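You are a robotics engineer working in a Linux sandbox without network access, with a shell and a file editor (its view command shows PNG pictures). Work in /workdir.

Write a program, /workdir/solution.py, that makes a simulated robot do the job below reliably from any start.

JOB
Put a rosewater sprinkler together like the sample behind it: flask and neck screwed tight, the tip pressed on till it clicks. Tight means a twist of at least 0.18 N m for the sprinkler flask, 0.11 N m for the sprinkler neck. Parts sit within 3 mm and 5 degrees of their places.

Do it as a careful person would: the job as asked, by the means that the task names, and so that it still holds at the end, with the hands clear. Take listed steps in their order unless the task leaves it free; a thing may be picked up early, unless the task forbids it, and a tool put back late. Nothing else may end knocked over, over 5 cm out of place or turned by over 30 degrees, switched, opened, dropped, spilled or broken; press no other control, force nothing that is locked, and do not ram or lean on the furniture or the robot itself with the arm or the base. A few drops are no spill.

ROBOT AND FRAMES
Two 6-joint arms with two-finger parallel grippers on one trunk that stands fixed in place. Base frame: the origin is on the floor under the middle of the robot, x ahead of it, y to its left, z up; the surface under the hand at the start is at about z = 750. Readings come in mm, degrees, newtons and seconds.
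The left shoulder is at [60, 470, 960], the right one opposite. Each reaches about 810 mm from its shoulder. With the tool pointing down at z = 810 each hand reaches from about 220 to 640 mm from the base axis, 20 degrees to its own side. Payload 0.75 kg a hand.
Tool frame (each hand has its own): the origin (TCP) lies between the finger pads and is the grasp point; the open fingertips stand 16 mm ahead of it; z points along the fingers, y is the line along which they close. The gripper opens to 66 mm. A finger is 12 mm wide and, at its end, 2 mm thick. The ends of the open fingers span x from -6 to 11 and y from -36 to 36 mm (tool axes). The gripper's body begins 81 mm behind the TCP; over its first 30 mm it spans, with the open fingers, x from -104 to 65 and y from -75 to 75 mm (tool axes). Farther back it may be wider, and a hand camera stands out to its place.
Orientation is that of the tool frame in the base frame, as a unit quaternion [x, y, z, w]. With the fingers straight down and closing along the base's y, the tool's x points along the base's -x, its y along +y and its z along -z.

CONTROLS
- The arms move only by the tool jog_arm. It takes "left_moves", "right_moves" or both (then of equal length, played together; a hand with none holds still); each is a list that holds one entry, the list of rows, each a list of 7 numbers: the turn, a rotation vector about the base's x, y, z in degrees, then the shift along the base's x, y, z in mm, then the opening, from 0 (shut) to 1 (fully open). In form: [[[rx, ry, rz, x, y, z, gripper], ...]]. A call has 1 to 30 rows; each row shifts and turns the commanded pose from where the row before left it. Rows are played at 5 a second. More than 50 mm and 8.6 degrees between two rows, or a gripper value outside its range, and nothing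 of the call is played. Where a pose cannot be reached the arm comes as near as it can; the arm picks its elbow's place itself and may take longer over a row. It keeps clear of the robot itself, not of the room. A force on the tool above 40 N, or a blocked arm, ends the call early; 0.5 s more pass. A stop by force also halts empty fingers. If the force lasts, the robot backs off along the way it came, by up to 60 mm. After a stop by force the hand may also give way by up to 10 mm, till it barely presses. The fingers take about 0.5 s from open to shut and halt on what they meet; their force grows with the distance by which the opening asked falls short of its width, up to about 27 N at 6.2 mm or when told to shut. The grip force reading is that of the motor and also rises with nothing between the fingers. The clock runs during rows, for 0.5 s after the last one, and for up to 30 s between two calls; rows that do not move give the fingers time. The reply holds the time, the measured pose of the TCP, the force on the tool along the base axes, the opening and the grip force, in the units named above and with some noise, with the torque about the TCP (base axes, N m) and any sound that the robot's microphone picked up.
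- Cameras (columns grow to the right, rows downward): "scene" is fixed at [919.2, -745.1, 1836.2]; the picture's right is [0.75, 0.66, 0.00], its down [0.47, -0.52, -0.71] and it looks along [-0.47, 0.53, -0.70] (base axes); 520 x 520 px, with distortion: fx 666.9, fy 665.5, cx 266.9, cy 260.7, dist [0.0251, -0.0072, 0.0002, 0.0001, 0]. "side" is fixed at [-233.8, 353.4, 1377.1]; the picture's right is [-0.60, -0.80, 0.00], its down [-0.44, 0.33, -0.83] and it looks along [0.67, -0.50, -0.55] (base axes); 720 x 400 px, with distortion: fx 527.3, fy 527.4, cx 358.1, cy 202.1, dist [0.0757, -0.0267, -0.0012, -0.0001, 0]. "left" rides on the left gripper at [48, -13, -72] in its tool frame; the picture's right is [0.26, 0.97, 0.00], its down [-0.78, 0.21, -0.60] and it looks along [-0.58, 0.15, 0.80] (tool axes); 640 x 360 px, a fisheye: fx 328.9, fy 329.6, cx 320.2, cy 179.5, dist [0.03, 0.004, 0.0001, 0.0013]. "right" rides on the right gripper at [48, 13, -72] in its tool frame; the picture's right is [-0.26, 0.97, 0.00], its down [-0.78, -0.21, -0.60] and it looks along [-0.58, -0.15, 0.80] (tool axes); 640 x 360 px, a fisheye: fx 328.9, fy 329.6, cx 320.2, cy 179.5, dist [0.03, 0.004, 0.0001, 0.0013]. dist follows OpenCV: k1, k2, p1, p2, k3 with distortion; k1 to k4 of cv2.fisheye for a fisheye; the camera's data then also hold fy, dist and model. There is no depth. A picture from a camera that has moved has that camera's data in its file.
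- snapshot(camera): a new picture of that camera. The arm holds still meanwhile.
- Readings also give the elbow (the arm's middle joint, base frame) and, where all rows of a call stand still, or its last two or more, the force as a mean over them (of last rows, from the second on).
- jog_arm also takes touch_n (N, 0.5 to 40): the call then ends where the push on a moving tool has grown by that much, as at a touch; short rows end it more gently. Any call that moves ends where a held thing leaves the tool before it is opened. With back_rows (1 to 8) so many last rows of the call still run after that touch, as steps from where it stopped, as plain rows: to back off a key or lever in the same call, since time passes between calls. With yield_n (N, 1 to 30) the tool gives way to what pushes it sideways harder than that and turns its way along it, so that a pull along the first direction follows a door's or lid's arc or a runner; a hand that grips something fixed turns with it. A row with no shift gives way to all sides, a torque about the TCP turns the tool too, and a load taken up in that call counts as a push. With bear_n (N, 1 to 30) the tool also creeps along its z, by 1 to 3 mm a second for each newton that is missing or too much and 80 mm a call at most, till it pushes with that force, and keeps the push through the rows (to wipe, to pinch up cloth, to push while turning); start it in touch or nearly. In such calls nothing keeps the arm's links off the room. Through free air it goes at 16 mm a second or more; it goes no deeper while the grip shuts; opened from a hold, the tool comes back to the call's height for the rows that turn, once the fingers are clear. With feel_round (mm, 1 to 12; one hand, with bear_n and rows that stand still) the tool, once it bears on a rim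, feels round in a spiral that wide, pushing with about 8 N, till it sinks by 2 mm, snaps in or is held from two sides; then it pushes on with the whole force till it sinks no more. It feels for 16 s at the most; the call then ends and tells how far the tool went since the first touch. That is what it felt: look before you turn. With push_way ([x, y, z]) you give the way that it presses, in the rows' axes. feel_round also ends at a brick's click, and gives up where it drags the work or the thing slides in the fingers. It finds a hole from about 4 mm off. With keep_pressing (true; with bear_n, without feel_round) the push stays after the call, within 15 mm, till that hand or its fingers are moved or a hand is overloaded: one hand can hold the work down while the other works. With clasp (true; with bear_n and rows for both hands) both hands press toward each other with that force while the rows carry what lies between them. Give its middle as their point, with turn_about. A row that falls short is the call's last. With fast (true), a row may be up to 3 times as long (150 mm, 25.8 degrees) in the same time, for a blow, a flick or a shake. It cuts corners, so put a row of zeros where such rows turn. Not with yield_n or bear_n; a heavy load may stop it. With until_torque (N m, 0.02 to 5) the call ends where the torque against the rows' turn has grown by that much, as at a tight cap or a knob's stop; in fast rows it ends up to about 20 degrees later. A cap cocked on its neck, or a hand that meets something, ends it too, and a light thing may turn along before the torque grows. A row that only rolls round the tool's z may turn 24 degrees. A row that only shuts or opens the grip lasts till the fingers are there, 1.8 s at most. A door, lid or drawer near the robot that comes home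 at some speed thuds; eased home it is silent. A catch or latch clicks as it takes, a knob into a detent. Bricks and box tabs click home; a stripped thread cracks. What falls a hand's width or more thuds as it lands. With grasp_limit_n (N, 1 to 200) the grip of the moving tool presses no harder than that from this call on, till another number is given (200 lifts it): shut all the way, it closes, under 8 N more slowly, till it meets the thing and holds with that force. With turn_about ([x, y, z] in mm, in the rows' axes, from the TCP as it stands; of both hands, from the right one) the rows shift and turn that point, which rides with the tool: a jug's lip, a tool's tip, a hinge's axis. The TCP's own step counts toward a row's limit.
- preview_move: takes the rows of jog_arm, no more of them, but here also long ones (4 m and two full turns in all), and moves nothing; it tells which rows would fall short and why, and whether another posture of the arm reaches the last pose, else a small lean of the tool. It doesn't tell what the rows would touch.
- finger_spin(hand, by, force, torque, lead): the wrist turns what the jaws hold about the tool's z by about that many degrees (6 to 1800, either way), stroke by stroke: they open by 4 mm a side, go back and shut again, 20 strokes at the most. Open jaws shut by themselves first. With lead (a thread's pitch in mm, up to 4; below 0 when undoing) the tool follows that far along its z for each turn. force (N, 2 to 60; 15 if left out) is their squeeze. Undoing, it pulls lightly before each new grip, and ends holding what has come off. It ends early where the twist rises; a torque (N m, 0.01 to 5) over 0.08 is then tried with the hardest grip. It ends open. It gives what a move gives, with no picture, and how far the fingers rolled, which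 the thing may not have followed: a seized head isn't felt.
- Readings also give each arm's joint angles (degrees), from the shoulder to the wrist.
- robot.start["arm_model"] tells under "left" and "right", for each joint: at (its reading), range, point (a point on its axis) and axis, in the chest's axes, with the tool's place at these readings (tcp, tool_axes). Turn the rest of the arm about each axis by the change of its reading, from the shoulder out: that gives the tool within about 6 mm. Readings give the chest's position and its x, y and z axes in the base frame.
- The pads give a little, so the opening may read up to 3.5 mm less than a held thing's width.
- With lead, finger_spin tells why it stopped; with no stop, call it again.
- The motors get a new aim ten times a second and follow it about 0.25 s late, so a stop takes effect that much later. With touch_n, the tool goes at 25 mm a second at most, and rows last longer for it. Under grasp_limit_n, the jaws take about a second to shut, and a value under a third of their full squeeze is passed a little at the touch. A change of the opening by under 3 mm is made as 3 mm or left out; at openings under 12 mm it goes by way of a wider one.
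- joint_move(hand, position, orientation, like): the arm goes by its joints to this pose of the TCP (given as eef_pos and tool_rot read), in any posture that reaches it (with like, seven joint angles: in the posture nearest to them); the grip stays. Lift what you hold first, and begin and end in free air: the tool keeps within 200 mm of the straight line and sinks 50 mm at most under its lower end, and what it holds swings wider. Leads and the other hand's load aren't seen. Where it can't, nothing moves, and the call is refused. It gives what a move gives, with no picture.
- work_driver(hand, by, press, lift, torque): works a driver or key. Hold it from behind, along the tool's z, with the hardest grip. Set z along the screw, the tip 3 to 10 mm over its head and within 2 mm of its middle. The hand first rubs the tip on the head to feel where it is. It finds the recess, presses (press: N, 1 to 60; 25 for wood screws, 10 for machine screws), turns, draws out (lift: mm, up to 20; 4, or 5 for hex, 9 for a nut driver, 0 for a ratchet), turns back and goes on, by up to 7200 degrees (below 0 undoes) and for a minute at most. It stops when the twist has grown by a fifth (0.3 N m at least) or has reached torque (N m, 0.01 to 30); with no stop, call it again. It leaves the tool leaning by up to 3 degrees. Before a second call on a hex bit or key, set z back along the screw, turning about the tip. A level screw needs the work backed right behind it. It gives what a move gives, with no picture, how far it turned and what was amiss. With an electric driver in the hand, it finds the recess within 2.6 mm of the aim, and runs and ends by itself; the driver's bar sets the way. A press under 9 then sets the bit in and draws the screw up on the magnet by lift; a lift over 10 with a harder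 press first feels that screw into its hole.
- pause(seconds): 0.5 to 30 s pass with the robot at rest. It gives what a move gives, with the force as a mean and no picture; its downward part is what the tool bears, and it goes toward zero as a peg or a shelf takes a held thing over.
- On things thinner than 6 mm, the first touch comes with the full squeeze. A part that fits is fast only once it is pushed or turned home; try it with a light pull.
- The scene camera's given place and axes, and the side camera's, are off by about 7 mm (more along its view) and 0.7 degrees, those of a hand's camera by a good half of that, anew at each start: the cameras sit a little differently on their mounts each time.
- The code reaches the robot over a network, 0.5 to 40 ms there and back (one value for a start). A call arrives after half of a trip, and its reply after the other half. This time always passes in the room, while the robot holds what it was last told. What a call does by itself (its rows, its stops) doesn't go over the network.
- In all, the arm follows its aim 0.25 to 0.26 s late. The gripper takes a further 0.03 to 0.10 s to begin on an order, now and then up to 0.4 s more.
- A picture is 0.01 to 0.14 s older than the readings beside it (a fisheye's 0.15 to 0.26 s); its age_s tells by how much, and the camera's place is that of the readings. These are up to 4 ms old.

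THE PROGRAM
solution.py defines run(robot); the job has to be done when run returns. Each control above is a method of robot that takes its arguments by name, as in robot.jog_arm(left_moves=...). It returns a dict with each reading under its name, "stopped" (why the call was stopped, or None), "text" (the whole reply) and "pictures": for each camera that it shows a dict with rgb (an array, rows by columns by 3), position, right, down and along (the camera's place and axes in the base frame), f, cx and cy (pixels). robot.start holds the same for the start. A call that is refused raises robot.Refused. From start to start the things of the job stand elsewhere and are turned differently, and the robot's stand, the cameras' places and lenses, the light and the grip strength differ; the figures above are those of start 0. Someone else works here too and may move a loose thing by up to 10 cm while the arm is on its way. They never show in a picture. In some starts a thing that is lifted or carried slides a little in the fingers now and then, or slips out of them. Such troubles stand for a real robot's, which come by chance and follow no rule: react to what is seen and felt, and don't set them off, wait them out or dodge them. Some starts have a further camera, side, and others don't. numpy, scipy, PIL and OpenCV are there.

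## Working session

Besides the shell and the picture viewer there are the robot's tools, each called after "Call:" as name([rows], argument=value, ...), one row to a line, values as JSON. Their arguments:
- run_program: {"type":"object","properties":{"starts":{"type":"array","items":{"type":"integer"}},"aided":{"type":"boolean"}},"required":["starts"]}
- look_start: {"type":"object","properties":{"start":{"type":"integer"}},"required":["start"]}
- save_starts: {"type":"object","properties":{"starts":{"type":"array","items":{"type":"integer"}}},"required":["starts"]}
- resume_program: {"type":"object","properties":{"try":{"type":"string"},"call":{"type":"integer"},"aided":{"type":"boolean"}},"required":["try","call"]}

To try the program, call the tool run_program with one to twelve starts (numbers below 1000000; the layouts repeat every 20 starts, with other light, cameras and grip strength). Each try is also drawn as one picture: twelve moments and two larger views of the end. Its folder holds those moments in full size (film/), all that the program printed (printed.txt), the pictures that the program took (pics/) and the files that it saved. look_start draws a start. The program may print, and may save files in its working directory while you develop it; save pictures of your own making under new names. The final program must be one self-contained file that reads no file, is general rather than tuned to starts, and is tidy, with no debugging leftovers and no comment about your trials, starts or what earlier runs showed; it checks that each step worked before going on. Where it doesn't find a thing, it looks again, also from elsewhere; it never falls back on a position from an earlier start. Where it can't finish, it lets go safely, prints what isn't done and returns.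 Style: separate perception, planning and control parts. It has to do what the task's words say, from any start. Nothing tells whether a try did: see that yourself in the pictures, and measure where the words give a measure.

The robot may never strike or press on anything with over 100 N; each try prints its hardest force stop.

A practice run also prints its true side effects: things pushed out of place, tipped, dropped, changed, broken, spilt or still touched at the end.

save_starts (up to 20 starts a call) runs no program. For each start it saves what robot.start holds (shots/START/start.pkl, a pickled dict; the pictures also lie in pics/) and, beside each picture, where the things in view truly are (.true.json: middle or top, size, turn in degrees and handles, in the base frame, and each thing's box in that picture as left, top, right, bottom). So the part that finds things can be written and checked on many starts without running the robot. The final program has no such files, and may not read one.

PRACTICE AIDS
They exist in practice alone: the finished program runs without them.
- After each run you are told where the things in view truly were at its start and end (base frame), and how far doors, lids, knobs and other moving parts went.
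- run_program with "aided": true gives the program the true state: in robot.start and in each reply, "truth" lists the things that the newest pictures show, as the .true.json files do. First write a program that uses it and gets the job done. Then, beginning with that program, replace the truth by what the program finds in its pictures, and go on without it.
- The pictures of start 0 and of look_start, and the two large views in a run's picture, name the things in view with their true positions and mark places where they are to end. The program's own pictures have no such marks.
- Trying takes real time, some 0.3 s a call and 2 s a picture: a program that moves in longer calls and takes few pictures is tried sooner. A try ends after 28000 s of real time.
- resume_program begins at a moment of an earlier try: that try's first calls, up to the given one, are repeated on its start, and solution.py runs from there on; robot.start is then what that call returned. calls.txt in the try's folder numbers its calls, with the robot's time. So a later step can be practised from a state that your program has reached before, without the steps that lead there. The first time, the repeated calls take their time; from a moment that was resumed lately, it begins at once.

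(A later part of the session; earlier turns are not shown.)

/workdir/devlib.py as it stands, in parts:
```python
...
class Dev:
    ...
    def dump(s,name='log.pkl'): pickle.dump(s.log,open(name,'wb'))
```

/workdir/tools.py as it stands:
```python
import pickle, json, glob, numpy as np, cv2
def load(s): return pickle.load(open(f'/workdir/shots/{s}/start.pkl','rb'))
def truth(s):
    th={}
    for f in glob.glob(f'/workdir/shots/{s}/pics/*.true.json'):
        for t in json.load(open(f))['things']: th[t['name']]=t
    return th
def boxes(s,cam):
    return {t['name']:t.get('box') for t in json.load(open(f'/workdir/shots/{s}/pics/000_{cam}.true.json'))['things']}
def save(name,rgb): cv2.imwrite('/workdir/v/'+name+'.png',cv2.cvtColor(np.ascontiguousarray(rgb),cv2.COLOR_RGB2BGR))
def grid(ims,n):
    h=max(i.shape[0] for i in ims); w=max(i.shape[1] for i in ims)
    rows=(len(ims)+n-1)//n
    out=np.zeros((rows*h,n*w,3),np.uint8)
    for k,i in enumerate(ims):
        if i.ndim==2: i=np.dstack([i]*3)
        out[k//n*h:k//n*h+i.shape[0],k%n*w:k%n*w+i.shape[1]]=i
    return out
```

```bash
cd /workdir; head -10 runs/004_start0/printed.txt | cut -c1-170; python3 -c "
from tools import *
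L=pickle.load(open('runs/004_start0/log.pkl','rb'))
for n,k,r in L:
    if n=='jog_arm' and 76<r['clock']<84: print(r['clock'],len(k['right_moves'][0]),[l for l in r['text'].split('\n') if not l.startswith(('left','chest','right_f','right_t','right_el'))])
S=[r['pictures'][k['camera']]['rgb'] for n,k,r in L if n=='snapshot']
save('a',grid(S[:9],3)); save('b',grid(S[14:20],3))
print([r['truth'][:1] for n,k,r in L if n=='snapshot'][3])
"
```

```text
 left t 6.4 pos [591.6 141.7 996.4] err [-2.17  1.67 -5.48] rot [-0.13  1.11 -0.49] F [-6.4, 4.1, -1.2] T [-0.05, -0.13, 0.0] gap 66.1 0.0 stop None
 left t 8.0 pos [592.8 140.7 953.2] err [-0.97  0.67  1.32] rot [-0.38  0.59 -0.56] F [1.1, -0.7, 2.0] T [0.08, 0.17, -0.04] gap 66.1 0.1 stop None
 left t 9.6 pos [592.2 140.7 902.2] err [-1.57  0.67  0.32] rot [-0.38  0.59 -0.56] F [0.0, 0.5, 2.3] T [0.07, 0.2, 0.03] gap 66.1 0.1 stop None
 left t 11.2 pos [588.3 142.5 855.7] err [-5.89  2.72 -3.66] rot [-0.18  0.8  -0.71] F [-6.2, 5.7, 1.6] T [-0.11, -0.13, 0.04] gap 66.1 0.1 stop None
 left t 12.7 pos [590.3 140.3 820.8] err [-6.41  2.   -3.24] rot [-0.35  1.04 -0.61] F [-7.0, 4.5, 1.5] T [-0.04, -0.19, -0.06] gap 66.1 0.0 stop None
 left t 18.5 pos [329.6 293.8 846.2] err [-2.6   0.11  4.26] rot [-0.43 -0.05 -0.73] F [-0.1, -0.1, 4.8] T [0.13, 0.16, 0.02] gap 66.1 0.0 stop None
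 left t 20.1 pos [329.3 293.1 824.9] err [-5.45  0.96  2.73] rot [-0.61  0.41 -0.75] F [-3.4, 2.3, 0.5] T [-0.11, -0.13, 0.04] gap 66.1 0.0 stop None
 left t 25.2 pos [353.6 207.3 813.7] err [-1.66  1.01  5.25] rot [-0.6   0.97 -0.06] F [1.2, -0.6, 2.5] T [0.15, 0.16, -0.07] gap 66.1 0.0 stop None
 left t 29.9 pos [381.3  88.4 813.8] err [-4.03 -2.38  7.01] rot [-0.4   0.91 -0.95] F [-0.3, 0.4, 1.5] T [0.0, 0.17, -0.09] gap 66.1 0.0 stop None
 left t 35.4 pos [347.8 179.4 838.6] err [-3.2 -1.6  3.6] rot [-0.34 -0.46 -0.46] F [1.5, -2.4, 2.8] T [0.14, 0.11, -0.04] gap 66.1 0.0 stop None
77.8 7 ['clock: 77.8', 'right_eef_pos: [367.0, 39.2, 806.3]', 'right_mean force: [0.12, 1.59, 2.34]', 'right_joint angles: [66.8, 43.3, 0.0, 83.1, -51.9, 31.6, 80.3]', "right joints allow a turn about the tool's z of: [90.0, -250.0]"]
79.2 4 ['clock: 79.2', 'right_eef_pos: [367.9, 38.7, 930.2]', 'right_joint angles: [66.7, 32.4, 0.0, 76.1, -34.6, 46.2, 58.1]', "right joints allow a turn about the tool's z of: [110.0, -230.0]"]
80.8 6 ['clock: 80.8', 'right_eef_pos: [380.5, 51.4, 948.2]', 'right_joint angles: [61.5, 58.2, 0.0, 17.5, -9.5, 94.3, 51.1]', 'right hand out of reach, approached as far as the arm can: row 5 (row 5: the arm is stretched; short by 4.0 mm and 8.0 degrees)', "right joints allow a turn about the tool's z of: [120.0, -220.0]"]
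82.5 6 ['clock: 82.5', 'right_eef_pos: [376.9, 48.1, 832.8]', 'right_mean force: [5.39, 10.14, -0.17]', 'right_joint angles: [61.6, 55.2, 0.0, 45.3, -9.8, 70.6, 55.1]', "right joints allow a turn about the tool's z of: [120.0, -230.0]"]
83.7 3 ['clock: 83.7', 'right_eef_pos: [380.6, 51.8, 946.9]', 'right_joint angles: [61.5, 58.8, 0.0, 16.3, -9.5, 94.9, 51.2]', "right joints allow a turn about the tool's z of: [120.0, -220.0]"]
[{'name': 'sprinkler foot', 'centre': [413.0, 57.0, 783.0], 'size': [74.0, 74.0, 67.0], 'yaw': 80.0, 'tilt': 0, 'foot_top_z': [750.0, 817.0]}]
```

View /workdir/v/a.png

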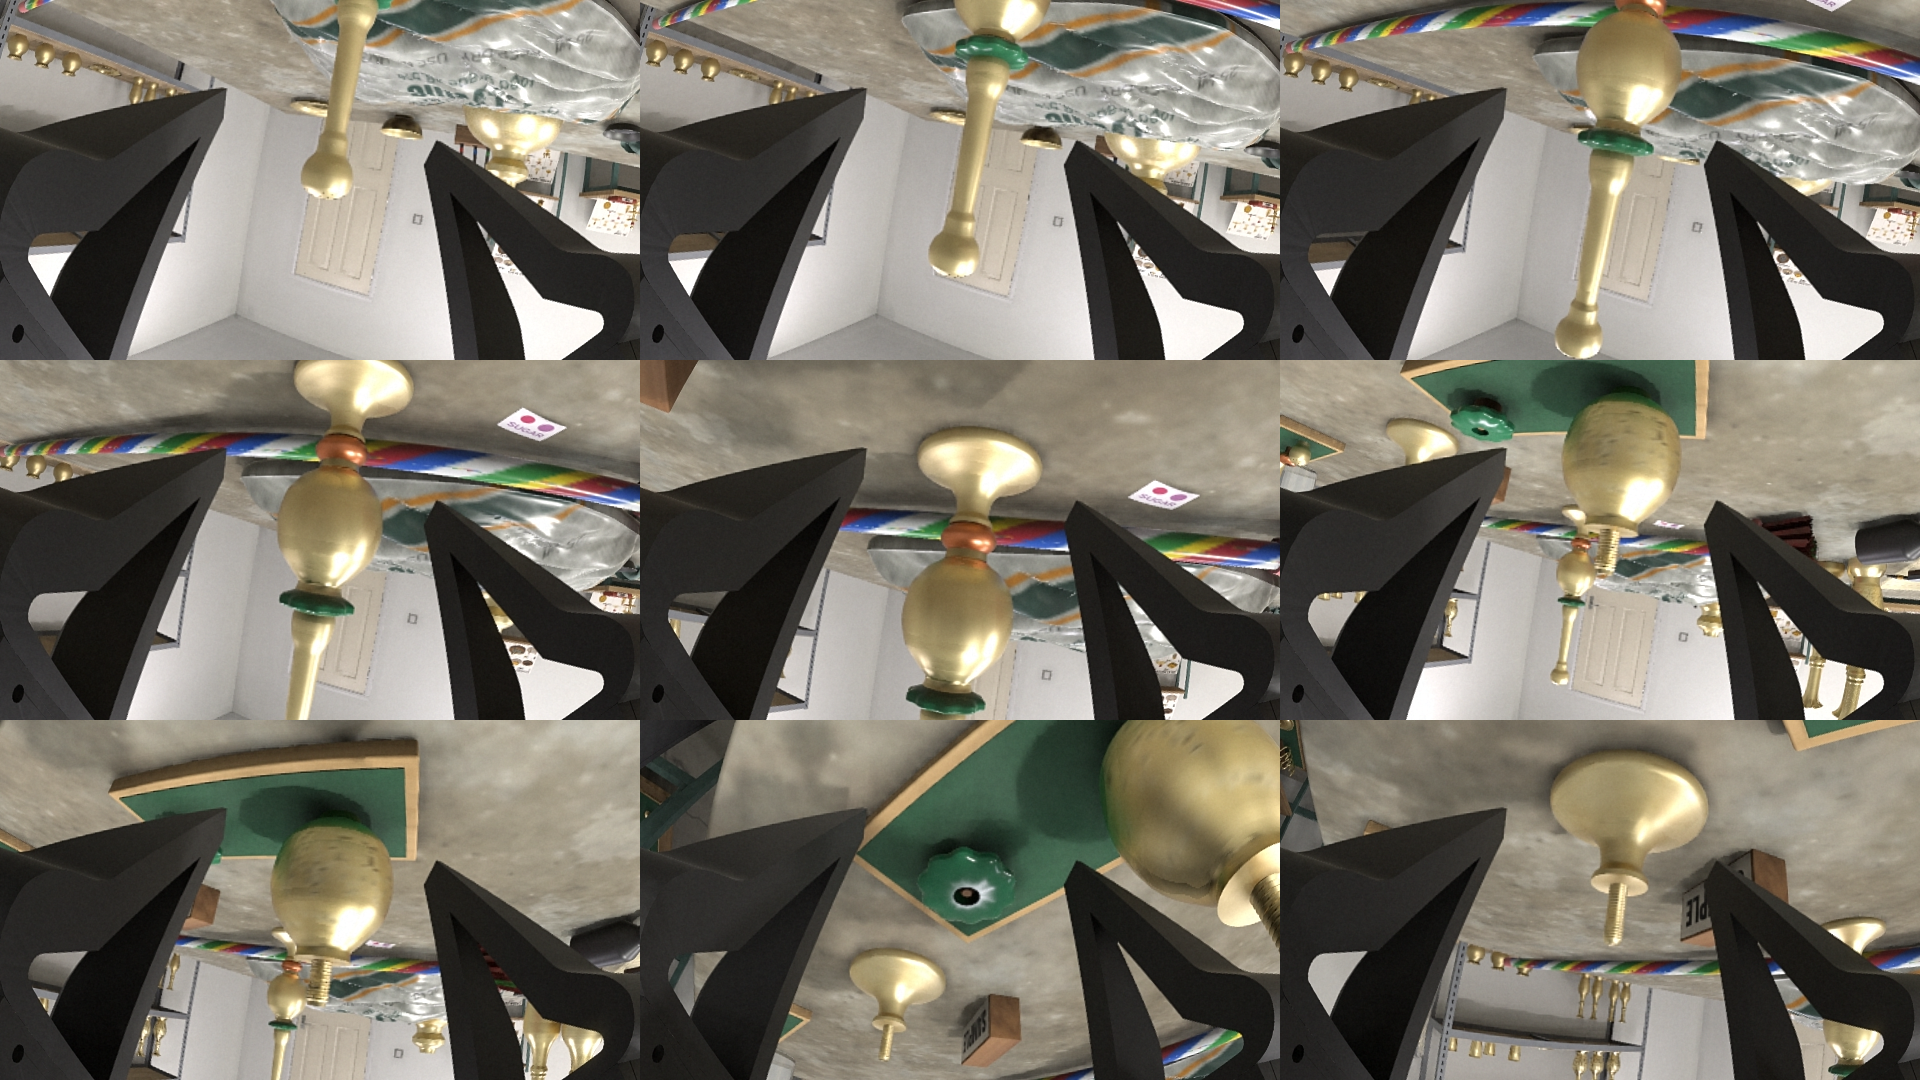

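View /workdir/v/b.png

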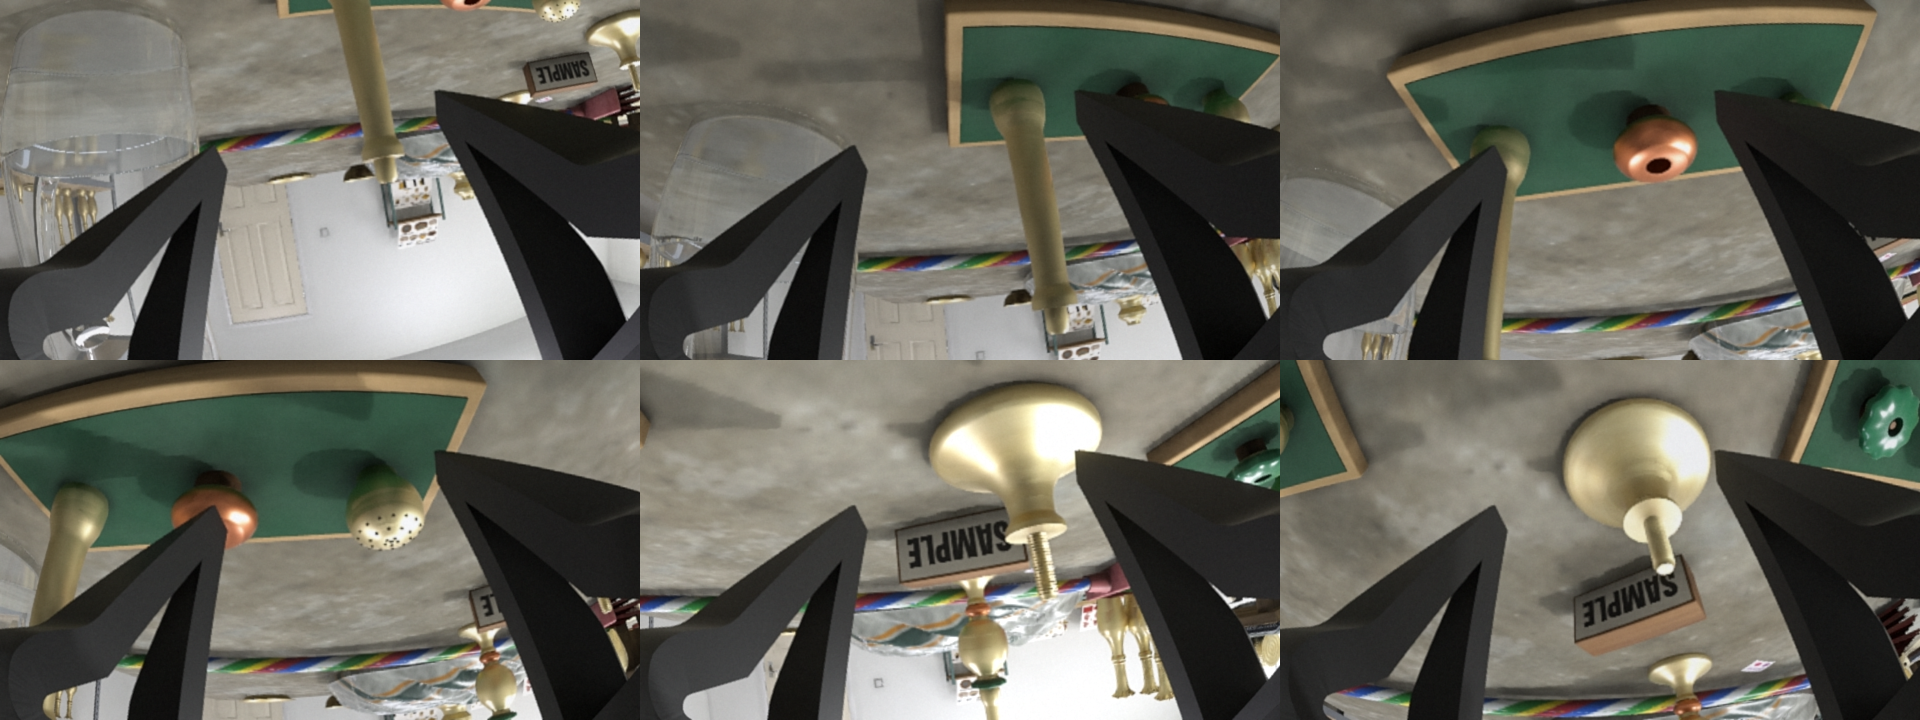

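```bash
cd /workdir; cat > cam.py <<'E'
import numpy as np, cv2
from scipy.spatial.transform import Rotation as Rot
class Lens:
    def __init__(s,p):
        s.f=np.array([p['f'],p.get('fy',p['f'])]); s.c=np.array([p['cx'],p['cy']]); s.k=np.array(p.get('dist',[0]*5),float); s.fish=p.get('model')=='fisheye'
        s.h,s.w=p['rgb'].shape[:2]
    def project(s,X):
        X=np.asarray(X,float); k=s.k
        if s.fish:
            r=np.hypot(X[...,0],X[...,1])+1e-12; t=np.arctan2(r,X[...,2]); t2=t*t
            return X[...,:2]*(t*(1+t2*(k[0]+t2*(k[1]+t2*(k[2]+t2*k[3]))))/r)[...,None]*s.f+s.c
        u=X[...,:2]/np.maximum(X[...,2:],1e-6); x,y=u[...,0],u[...,1]; r2=np.minimum(x*x+y*y,2.); g=1+r2*(k[0]+r2*(k[1]+r2*k[4]))
        return np.stack([x*g+2*k[2]*x*y+k[3]*(r2+2*x*x),y*g+k[2]*(r2+2*y*y)+2*k[3]*x*y],-1)*s.f+s.c
    def ray(s,uv):
        d=(np.asarray(uv,float)-s.c)/s.f; k=s.k
        if s.fish:
            r=np.linalg.norm(d,axis=-1)+1e-12; t=r.copy()
            for _ in range(8): t2=t*t; t=r/(1+t2*(k[0]+t2*(k[1]+t2*(k[2]+t2*k[3]))))
            return np.concatenate([d*(np.sin(t)/r)[...,None],np.cos(t)[...,None]],-1)
        u=d.copy()
        for _ in range(8):
            X=np.concatenate([u,np.ones_like(u[...,:1])],-1); u=u+d-(s.project(X)-s.c)/s.f
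        X=np.concatenate([u,np.ones_like(u[...,:1])],-1); return X/np.linalg.norm(X,axis=-1,keepdims=True)
def campose(p):
    return np.array(p['position'],float),Rot.from_matrix(np.c_[p['right'],p['down'],p['along']]).as_matrix()
E
cat > rect.py <<'E'
from tools import *; from cam import *
L=pickle.load(open('runs/004_start0/log.pkl','rb'))
S=[r['pictures'][k['camera']] for n,k,r in L if n=='snapshot']
def rect(p,ctr,w,h,sc):
    c,R=campose(p); le=Lens(p); ctr=np.array(ctr,float)
    d=ctr-c; d/=np.linalg.norm(d); u=np.cross(d,[0,0,1]); u/=np.linalg.norm(u); v=np.cross(u,d)
    a,b=np.meshgrid(np.arange(-w/2,w/2,1/sc),np.arange(h/2,-h/2,-1/sc))
    uv=le.project((ctr+a[...,None]*u+b[...,None]*v-c)@R).astype(np.float32)
    print(np.linalg.norm(ctr-c),np.degrees(np.arcsin(-d[2])))
    return cv2.remap(p['rgb'],uv[...,0],uv[...,1],cv2.INTER_CUBIC)
if __name__=='__main__':
    ims=[rect(S[8],[413,57,780],100,110,6),rect(S[18],[413,57,780],100,110,6),rect(S[5],[388,270,808],100,110,6),
     rect(S[4],[674,107,810],100,110,6),rect(S[2],[674,107,880],100,110,6),rect(S[0],[674,107,970],100,110,6)]
    save('a',grid(ims,3))
E
python3 rect.py
```

```text
142.70686738906437 27.547673725705835
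143.0858833009043 20.881067803051454
159.8285644057407 20.204386900120106
178.71102372265682 11.785032815461369
178.69958030168956 8.009656857920293
180.2724049875632 9.676145008883664
```

View /workdir/v/a.png

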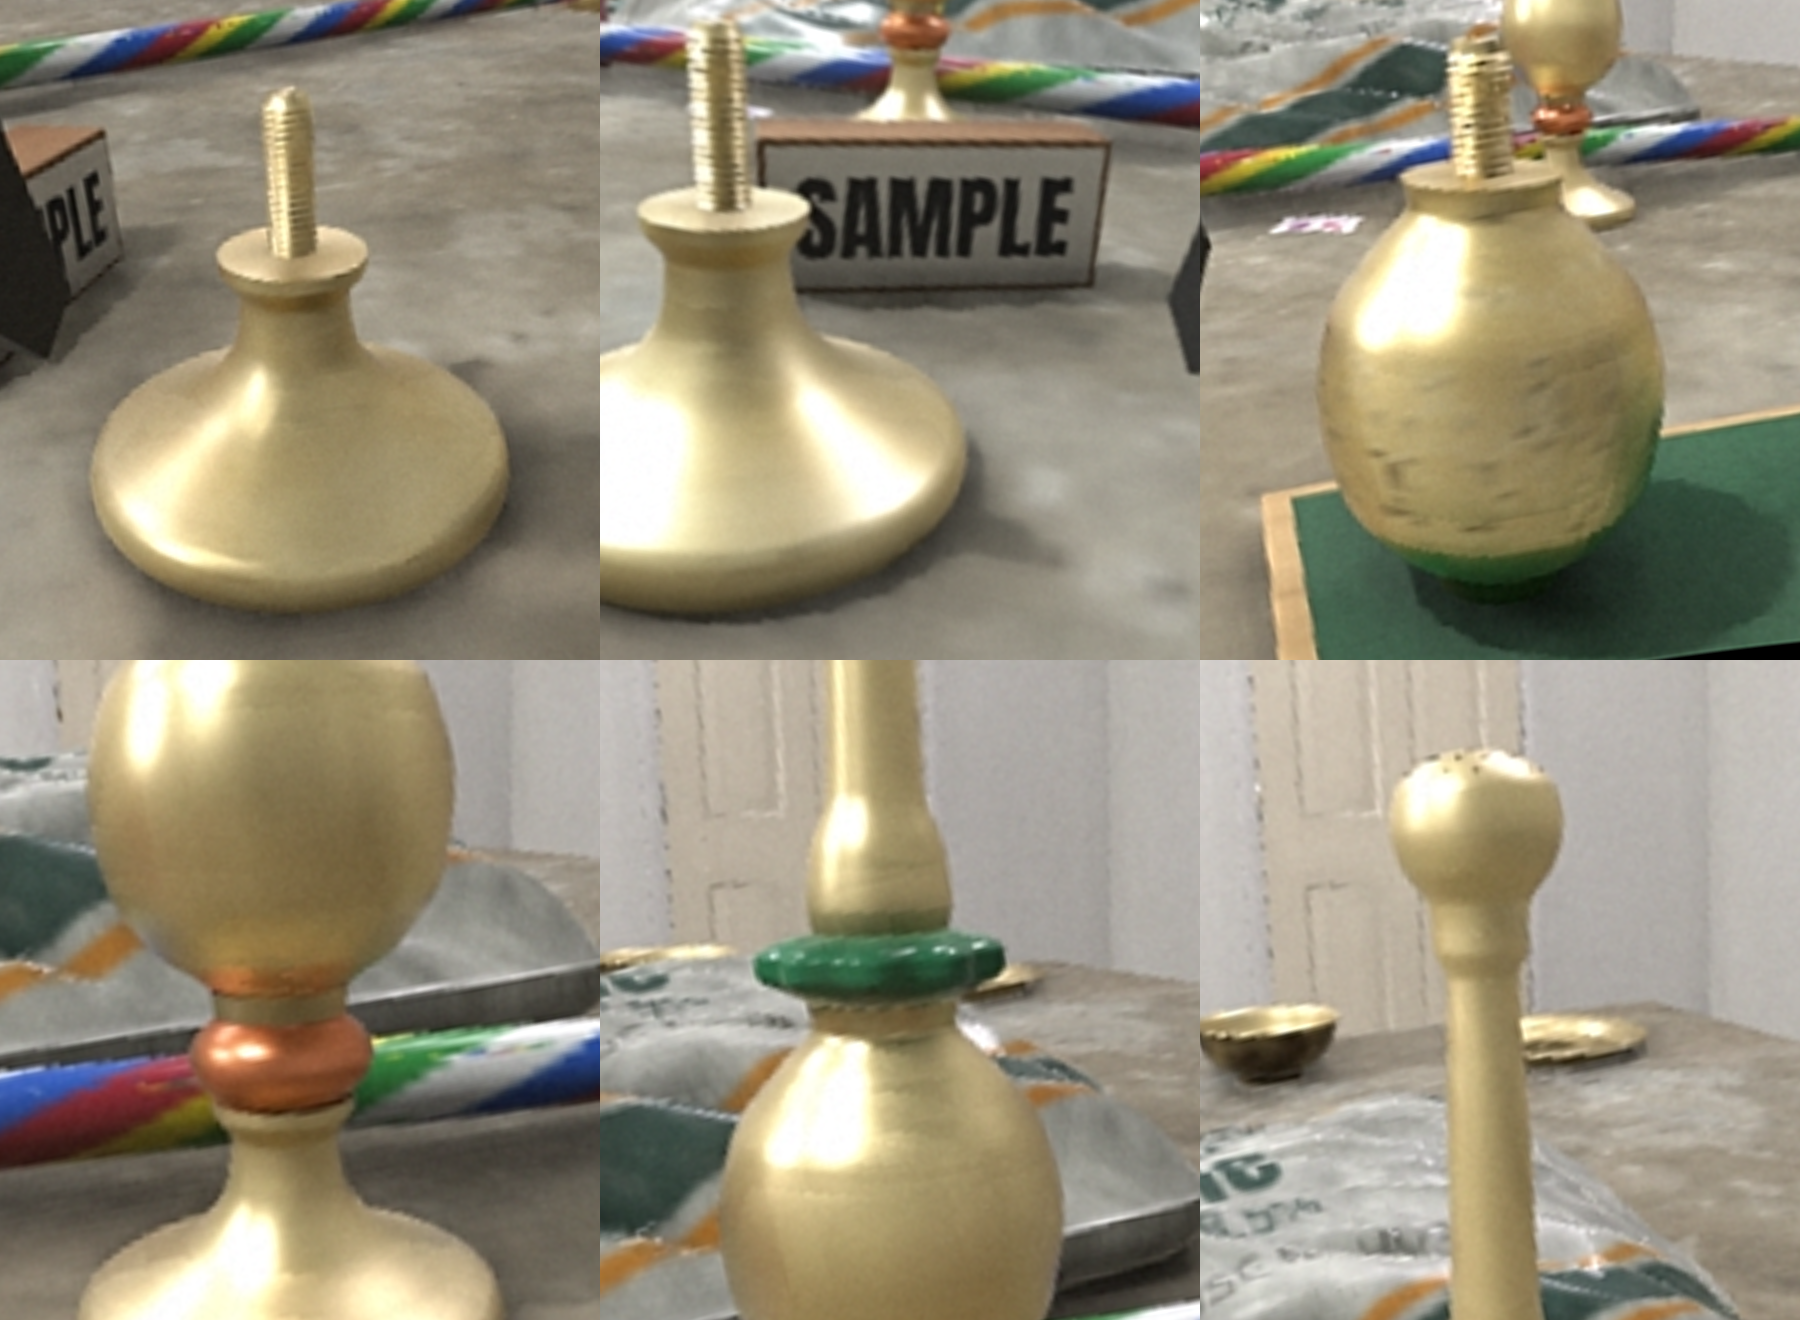

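```bash
cd /workdir; cat > shapes.py <<'E'
import numpy as np
class Lathe:
    """Solid of revolution; profile (r,z) runs from the bottom to the top."""
    def __init__(s,profile,rings=()):
        s.p=np.array(profile,float); s.rings=rings; s.height=s.p[:,1].max(); s.radius=s.p[:,0].max()
    def outline(s,eye,step):
        p=np.vstack([[0,s.p[0,1]],s.p,[0,s.p[-1,1]]]); d=np.diff(p,axis=0); ln=np.linalg.norm(d,axis=1)+1e-9
        n=np.c_[d[:,1],-d[:,0]]/ln[:,None]; rho=np.hypot(*eye[:2])+1e-6; phi=np.arctan2(eye[1],eye[0])
        A=n[:,0]*rho; B=n[:,1]*(eye[2]-p[:-1,1])-n[:,0]*p[:-1,0]
        P=[];T=[];K=[];U=[]
        for i in range(1,len(p)-2):
            if abs(B[i])<abs(A[i]):
                m=max(1,int(round(ln[i]/step))); u=(np.arange(m)+.5)/m; rz=p[i]+u[:,None]*d[i]
                for sg in (1,-1):
                    a=phi+sg*np.arccos(-B[i]/A[i]); c,sn=np.cos(a),np.sin(a)
                    P.append(np.c_[rz[:,0]*c,rz[:,0]*sn,rz[:,1]]); T.append(np.tile(sg*np.array([d[i,0]*c,d[i,0]*sn,d[i,1]])/ln[i],(m,1))); K.append(np.zeros(m)); U.append(i-1+u)
        for i in range(1,len(p)-1):
            turn=np.arctan2(d[i-1,0]*d[i,1]-d[i-1,1]*d[i,0],d[i-1]@d[i])
            if turn<=0 or p[i,0]<.5: continue
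            m=max(8,int(2*np.pi*p[i,0]/step)); a=(np.arange(m)+.5)/m*2*np.pi
            lo=A[i-1]*np.cos(a)+B[i-1]>0; hi=A[i]*np.cos(a)+B[i]>0
            keep=(lo!=hi)|(lo&hi&(turn>1.0)); a=a[keep]+phi; sg=np.where(hi[keep],1.,-1.)
            P.append(np.c_[p[i,0]*np.cos(a),p[i,0]*np.sin(a),np.full(len(a),p[i,1])]); T.append(sg[:,None]*np.c_[-np.sin(a),np.cos(a),0*a]); K.append((lo&hi)[keep]*1.); U.append(np.full(len(a),i-1.))
        for r,z in s.rings:
            if eye[2]>z:
                m=max(8,int(2*np.pi*r/step)); a=(np.arange(m)+.5)/m*2*np.pi
                P.append(np.c_[r*np.cos(a),r*np.sin(a),np.full(m,z)]); T.append(np.c_[np.sin(a),-np.cos(a),0*a]); K.append(np.full(m,2.)); U.append(np.full(m,-1.))
        return np.vstack(P),np.vstack(T),np.concatenate(K).astype(int),np.concatenate(U)
    def hides(s,eye,X,grow=-.25):
        d=eye-X; L=np.linalg.norm(d,axis=1); d/=L[:,None]; out=np.zeros(len(X),bool)
        for (r0,z0),(r1,z1) in zip(s.p[:-1],s.p[1:]):
            if z1-z0<.05: continue
            dz=np.where(np.abs(d[:,2])<1e-6,1e-6,d[:,2]); ta=(z0+.02-X[:,2])/dz; tb=(z1-.02-X[:,2])/dz
            lo=np.maximum(np.minimum(ta,tb),.6); hi=np.minimum(np.maximum(ta,tb),L)
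            k=(r1-r0)/(z1-z0); R0=r0+grow+k*(X[:,2]-z0); R1=k*dz
            a=d[:,0]**2+d[:,1]**2-R1**2; b=X[:,0]*d[:,0]+X[:,1]*d[:,1]-R0*R1; c=X[:,0]**2+X[:,1]**2-R0**2
            tm=np.clip(-b/np.where(a>1e-9,a,1e-9),lo,hi)
            f=np.minimum(np.minimum(*[a*t*t+2*b*t+c for t in (lo,hi)]),a*tm*tm+2*b*tm+c)
            out|=(lo<hi)&(f<0)
        return out
class Board:
    def __init__(s,length,width=90.,height=12.,rim=6.):
        s.half=np.array([length/2,width/2]); s.height=height; s.rim=rim; s.radius=np.linalg.norm(s.half)
    def outline(s,eye,step):
        P=[];T=[];K=[]; cor=np.array([[1,-1],[1,1],[-1,1],[-1,-1],[1,-1.]])
        for a,b in zip(cor[:-1],cor[1:]):
            out=(a+b)/2; facing=eye[:2]@out>s.half@np.abs(out)
            for h,z,k in [(s.half-s.rim,s.height,3),(s.half,s.height,1 if facing else 0)]+([(s.half,0,4)] if facing else []):
                L=np.linalg.norm((b-a)*h); m=max(3,int(L/step)); u=(np.arange(m)+.5)/m*.94+.03
                P.append(np.c_[(a+u[:,None]*(b-a))*h,np.full(m,z)]); T.append(np.tile(np.r_[(b-a)/2,0],(m,1))); K.append(np.full(m,k))
        K=np.concatenate(K); return np.vstack(P),np.vstack(T),K,K*0.-1
    def hides(s,eye,X,grow=-.3):
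        d=eye-X; d=np.where(np.abs(d)<1e-9,1e-9,d); lo=np.r_[-s.half-grow,0]; hi=np.r_[s.half+grow,s.height-.3]
        ta=(lo-X)/d; tb=(hi-X)/d
        return np.maximum(np.minimum(ta,tb).max(1),0)<np.minimum(np.maximum(ta,tb).min(1),1)
PROFILES=dict(
 foot=[(36,0),(37,2),(37,5),(35,7.5),(26,13.5),(17,19.5),(12,24),(10,29),(9.3,34),(12,37),(12,38.5),(4,38.5),(4,65),(2.5,67)],
 flask=[(11,0),(11,4),(17,9),(23,16),(27,24),(29,34),(27.5,44),(23,54),(16,63),(11.5,68),(13,71),(13,72),(5,72),(5,90),(3.5,92)],
 bead=[(9,0),(14,3),(15.5,7),(14,11),(9,14)],
 collar=[(12,0),(18.5,3),(19.5,5.5),(18.5,8),(12,11)],
 neck=[(11,0),(12,8),(11,16),(8,23),(7.3,40),(6,84),(8,87),(8,89),(3.5,89),(3.5,97),(2.5,99)],
 tip=[(8,0),(8,7),(12,12),(14,18),(13,24),(8,27.5),(3,28)])
E
cat > off.py <<'E'
# offline fitting of camera poses against the true scene
from tools import *; from cam import *; from shapes import *
import os
from scipy.ndimage import map_coordinates
np.set_printoptions(precision=2,suppress=True,linewidth=200)
NAMES={'sprinkler foot':'foot','sprinkler flask':'flask','copper bead':'bead','green petal collar':'collar','sprinkler neck':'neck','pierced sprinkler tip':'tip','long peg board':'long','small peg board':'small'}
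PR={k:np.array(v,float) for k,v in PROFILES.items()}
if os.path.exists('/workdir/prof.pkl'): PR=pickle.load(open('/workdir/prof.pkl','rb'))
RINGS={'bead':[(4.7,14)],'collar':[(5.7,11)]}
def shape(n):
    if n=='long': return Board(180)
    if n=='small': return Board(170)
    return Lathe(PR[n],RINGS.get(n,()))
def Rz(a): return Rot.from_rotvec([0,0,np.radians(a)]).as_matrix()
def scene(th,sample=True):
    B=[]
    for n,t in th.items():
        if n in NAMES: B.append([NAMES[n],np.r_[t['centre'][:2],t['foot_top_z'][0]],Rz(t['yaw'])])
        if n=='sample sprinkler' and sample:
            z=750.
            for k in ('foot','bead','flask','collar','neck','tip'):
                B.append([k,np.r_[t['centre'][:2],z],np.eye(3)]); z+=PR[k][-4,1] if k in('foot','flask','neck') else PR[k][-1,1]
    return B
def lab(rgb,sig=.7):
    x=cv2.GaussianBlur(rgb.astype(np.float32)/255,(0,0),sig); return cv2.cvtColor(x,cv2.COLOR_RGB2Lab)*np.float32([.6,1,1])
def finger_mask(h):
    f='/workdir/fm_%s.npy'%h
    if not os.path.exists(f):
        g=np.median([load(s)['pictures'][h]['rgb'].mean(2) for s in range(20)],0)
        m=cv2.morphologyEx((g<62).astype(np.uint8),cv2.MORPH_OPEN,np.ones((3,3))); m[:60]=0; m[:125,:90]=m[:125,:90]*(h=='left')
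        np.save(f,cv2.dilate(m,cv2.getStructuringElement(cv2.MORPH_ELLIPSE,(25,25))))
    return np.load(f)
def contour(B,le,c,R,mask,px=3.5,maxd=600):
    S=[shape(b[0]) for b in B]; out=[]
    for i,(b,sh) in enumerate(zip(B,S)):
        eye=(c-b[1])@b[2]; dist=np.linalg.norm(eye-[0,0,sh.height/2])
        if dist>maxd: continue
        P,T,K,U=sh.outline(eye,px*dist/le.f[0]*(2 if b[0] in('long','small') else 1)); W=P@b[2].T+b[1]; Xc=(W-c)@R
        uv=le.project(Xc); ok=(Xc[:,2]>5)&(uv[:,0]>4)&(uv[:,0]<le.w-5)&(uv[:,1]>4)&(uv[:,1]<le.h-5)
        if mask is not None: ok[ok]&=mask[uv[ok,1].astype(int),uv[ok,0].astype(int)]==0
        if not ok.any(): continue
        for j,(b2,s2) in enumerate(zip(B,S)):
            ok[ok]&=~s2.hides((c-b2[1])@b2[2],(W[ok]-b2[1])@b2[2],*([] if j==i or b2[0] in('long','small') else [1.]))
        t=le.project(Xc+.1*T@b[2].T@R)-uv; t/=np.linalg.norm(t,axis=1)[:,None]+1e-12
        out.append(dict(i=np.full(ok.sum(),i),P=P[ok],W=W[ok],uv=uv[ok],n=np.c_[-t[:,1],t[:,0]][ok],K=K[ok],U=U[ok]))
    return {k:np.concatenate([o[k] for o in out]) for k in out[0]}
def sample(img,uv): return cv2.remap(img,uv[...,0].astype(np.float32),uv[...,1].astype(np.float32),cv2.INTER_LINEAR,borderMode=cv2.BORDER_REPLICATE)
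def match(img,C,sig):
    t=np.arange(-3*sig-1.5,3*sig+1.6,.5); tg=np.c_[C['n'][:,1],-C['n'][:,0]]
    v=sum(sample(img,C['uv'][:,None]+t[None,:,None]*C['n'][:,None]+k*tg[:,None]) for k in(-1,0,1))/3
    g=np.linalg.norm(v[:,2:]-v[:,:-2],axis=2); t=t[1:-1]
    pk=(g[:,1:-1]>=g[:,:-2])&(g[:,1:-1]>g[:,2:]); gm=g[:,1:-1]; sc=pk*gm/(gm+6)*np.exp(-t[1:-1]**2/(2*sig**2))
    k=sc.argmax(1); r=np.arange(len(k)); a,b,c=g[r,k],g[r,k+1],g[r,k+2]
    return t[k+1]+.25*(a-c)/np.minimum(a-2*b+c,-1e-6).clip(None,-1e-6)*(sc[r,k]>0),(sc[r,k]>0)*(b/(b+5))**2
def coarse(img,C,rng=70):
    gx=cv2.Sobel(cv2.GaussianBlur(img,(0,0),1.8),-1,1,0)/8; gy=cv2.Sobel(cv2.GaussianBlur(img,(0,0),1.8),-1,0,1)/8
    G=np.dstack([gx,gy]); G=cv2.copyMakeBorder(G,rng,rng,rng,rng,cv2.BORDER_CONSTANT); sc=0
    for uv,n in zip(np.round(C['uv']).astype(int),C['n']):
        w=G[uv[1]:uv[1]+2*rng+1:2,uv[0]:uv[0]+2*rng+1:2]
        a=np.linalg.norm(w[...,:3]*n[0]+w[...,3:]*n[1],axis=2); b=np.linalg.norm(w[...,:3]*n[1]-w[...,3:]*n[0],axis=2)
        sc=sc+(a-b)/(a+b+2)
    k=np.unravel_index(sc.argmax(),sc.shape); return np.array(k[::-1])*2.-rng
def perturb(c,R,x): return c+R@x[3:],R@Rot.from_rotvec(np.radians(x[:3])).as_matrix()
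def refine(img,B,le,c,R,mask,sigs=(7,5,4,3,2,1.5,1.2,1,1),maxd=600):
    c0,R0=c,R
    for sig in sigs:
        C=contour(B,le,c,R,mask,maxd=maxd); t,w=match(img,C,sig)
        def f(x):
            cc,RR=perturb(c,R,x); return ((le.project((C['W']-cc)@RR)-C['uv'])*C['n']).sum(1)
        Jm=np.stack([f(e*1e-3)/1e-3 for e in np.eye(6)],1); x=np.zeros(6)
        for _ in range(6):
            ww=w/(1+((t-Jm@x)/(sig*.6))**2); H=Jm.T@(Jm*ww[:,None])+np.diag([1]*3+[.05]*3)*sig**2*.3; x=np.linalg.solve(H,Jm.T@(ww*t))
        c,R=perturb(c,R,x)
    return c,R,dict(n=len(t),fit=float(np.mean((w>.1)&(np.abs(t-Jm@x)<1))),sd=np.sqrt(np.diag(np.linalg.inv(H)))*.8,H=H)
def fit_picture(p,h,B,init=None,maxd=600):
    le=Lens(p); c,R=init or campose(p); img=lab(p['rgb']); mask=finger_mask(h) if h in('left','right') else None; res=[]
    for roll in (0,-4,4) if init is None else (0,):
        cc,RR=perturb(c,R,np.array([0,0,roll,0,0,0.]))
        C=contour(B,le,cc,RR,mask,6,maxd=maxd); sh=coarse(img,C,70 if init is None else 20)
        m=C['uv'].mean(0); Q=Rot.align_vectors([le.ray(m)],[le.ray(m+sh)])[0].as_matrix()
        res.append(refine(img,B,le,cc,RR@Q,mask,maxd=maxd))
    return max(res,key=lambda r:r[2]['fit'])
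def draw(p,h,B,c,R,sc=2):
    im=cv2.resize(p['rgb'],None,fx=sc,fy=sc,interpolation=cv2.INTER_CUBIC); C=contour(B,Lens(p),c,R,finger_mask(h) if h in('left','right') else None)
    for uv in C['uv']: cv2.circle(im,tuple(np.round(((uv+.5)*sc-.5)*8).astype(int)),6,(255,0,255),-1,cv2.LINE_AA,3)
    return im
def snaps(run):
    L=pickle.load(open(run+'/log.pkl','rb')); out=[]
    for n,k,r in L:
        if 'left_eef_pos' in r: last=r
        if n=='snapshot': out.append((k['camera'],r['pictures'][k['camera']],last))
    return L,out
if __name__=='__main__':
    L,S=snaps('runs/004_start0'); B=scene(truth(0)); F=[]; ims=[]
    for k,(h,p,r) in enumerate(S):
        c,R,info=fit_picture(p,h,B); c0,R0=campose(p); F.append((c,R))
        print(k,h,c-c0,np.degrees(Rot.from_matrix(R@R0.T).as_rotvec()),info['n'],round(info['fit'],2),info['sd']); ims.append(draw(p,h,B,c,R,1))
    pickle.dump(F,open('fit004.pkl','wb')); save('a',grid(ims[:12],3)); save('b',grid(ims[12:24],3))
E
time python3 off.py
```

```text
0 left [ 1.01  0.88 -0.33] [ 2.24 -0.02 -1.69] 146 0.84 [0.81 1.19 0.15 3.68 2.47 1.67]
1 left [-0.24  0.79  1.16] [ 2.42  0.62 -1.51] 246 0.79 [0.71 1.19 0.11 3.67 2.35 0.51]
2 left [ 1.61 -1.31 -9.8 ] [ 1.33 -2.32 -1.02] 352 0.7 [0.32 1.19 0.08 3.62 1.04 0.31]
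3 left [ -0.26  -0.88 -17.67] [ 0.3  -4.58 -1.  ] 397 0.7 [0.41 1.18 0.08 3.71 1.34 0.38]
4 left [ 2.96 -1.85  7.56] [ 3.19  2.99 -1.41] 384 0.57 [0.52 1.14 0.42 3.6  1.62 0.29]
5 left [ 2.25 -0.48 -0.72] [ 1.54 -0.57 -1.41] 693 0.67 [0.06 0.05 0.04 0.19 0.21 0.24]
6 left [ 2.35 -0.16  0.43] [ 1.71 -0.31 -1.62] 560 0.66 [0.06 0.07 0.07 0.23 0.2  0.19]
7 left [ 0.13  0.62 -1.94] [ 0.71 -0.81 -1.78] 644 0.55 [0.07 0.1  0.09 0.25 0.17 0.1 ]
8 left [-0.03  1.07  0.25] [ 1.76 -1.01 -1.79] 335 0.66 [0.14 0.15 0.07 0.4  0.37 0.33]
9 left [ 1.69  0.06 -1.75] [ 1.6  -0.51 -2.14] 462 0.69 [0.11 0.11 0.07 0.38 0.37 0.2 ]
10 left [-0.5  -0.86 -2.4 ] [ 1.13 -1.02 -1.85] 511 0.66 [0.09 0.14 0.09 0.57 0.38 0.22]
11 left [ 2.67 -0.75 -4.29] [ 2.04 -0.35 -1.83] 372 0.78 [0.26 0.19 0.07 0.73 0.96 0.32]
12 left [ 1.52  0.92 -2.63] [ 1.27 -0.7  -2.12] 618 0.64 [0.08 0.09 0.05 0.28 0.29 0.2 ]
13 left [-6.26  2.04 -2.89] [-0.07 -1.96  0.6 ] 225 0.81 [0.28 0.19 0.16 0.71 1.13 0.51]
14 right [12.41 -1.03 -8.16] [ -2.17  -3.15 -10.64] 244 0.61 [0.21 0.13 0.15 0.28 0.43 0.75]
15 right [ 11.33 -14.63  -6.03] [-2.27 -1.5  -2.61] 457 0.64 [0.24 0.13 0.08 0.33 0.59 0.23]
16 right [ 2.61 -5.54 -0.11] [-4.68  2.17 -3.43] 477 0.4 [0.17 0.15 0.06 0.37 0.41 0.19]
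17 right [ 6.17 -6.29 -0.12] [-3.6   2.22 -2.91] 562 0.31 [0.13 0.1  0.08 0.33 0.35 0.23]
18 right [ 9.12 -2.48 -5.95] [-4.99 -0.75 -7.42] 502 0.29 [0.09 0.13 0.11 0.34 0.31 0.33]
19 right [4.34 3.94 2.87] [-6.01  4.19 -0.33] 542 0.31 [0.1  0.15 0.07 0.51 0.29 0.29]
20 right [  7.91 -12.77  -6.45] [1.45 2.75 1.85] 285 0.74 [0.26 0.16 0.18 0.62 0.96 0.6 ]
21 right [ 5.71 -9.85 -2.99] [-0.66  3.04 -0.11] 388 0.87 [0.25 0.11 0.09 0.4  0.89 0.36]
22 right [ 7.26 -5.79 -2.8 ] [0.89 2.92 0.43] 667 0.7 [0.06 0.08 0.08 0.33 0.3  0.26]
23 right [  8.26 -11.06  -3.57] [-0.76  3.04 -0.88] 457 0.7 [0.19 0.13 0.07 0.36 0.54 0.2 ]
24 right [ 8.8  -9.66 -5.11] [-1.28  2.26 -1.87] 458 0.44 [0.23 0.22 0.11 0.56 0.6  0.22]
real	0m34.628s
user	0m34.253s
sys	0m0.463s
```

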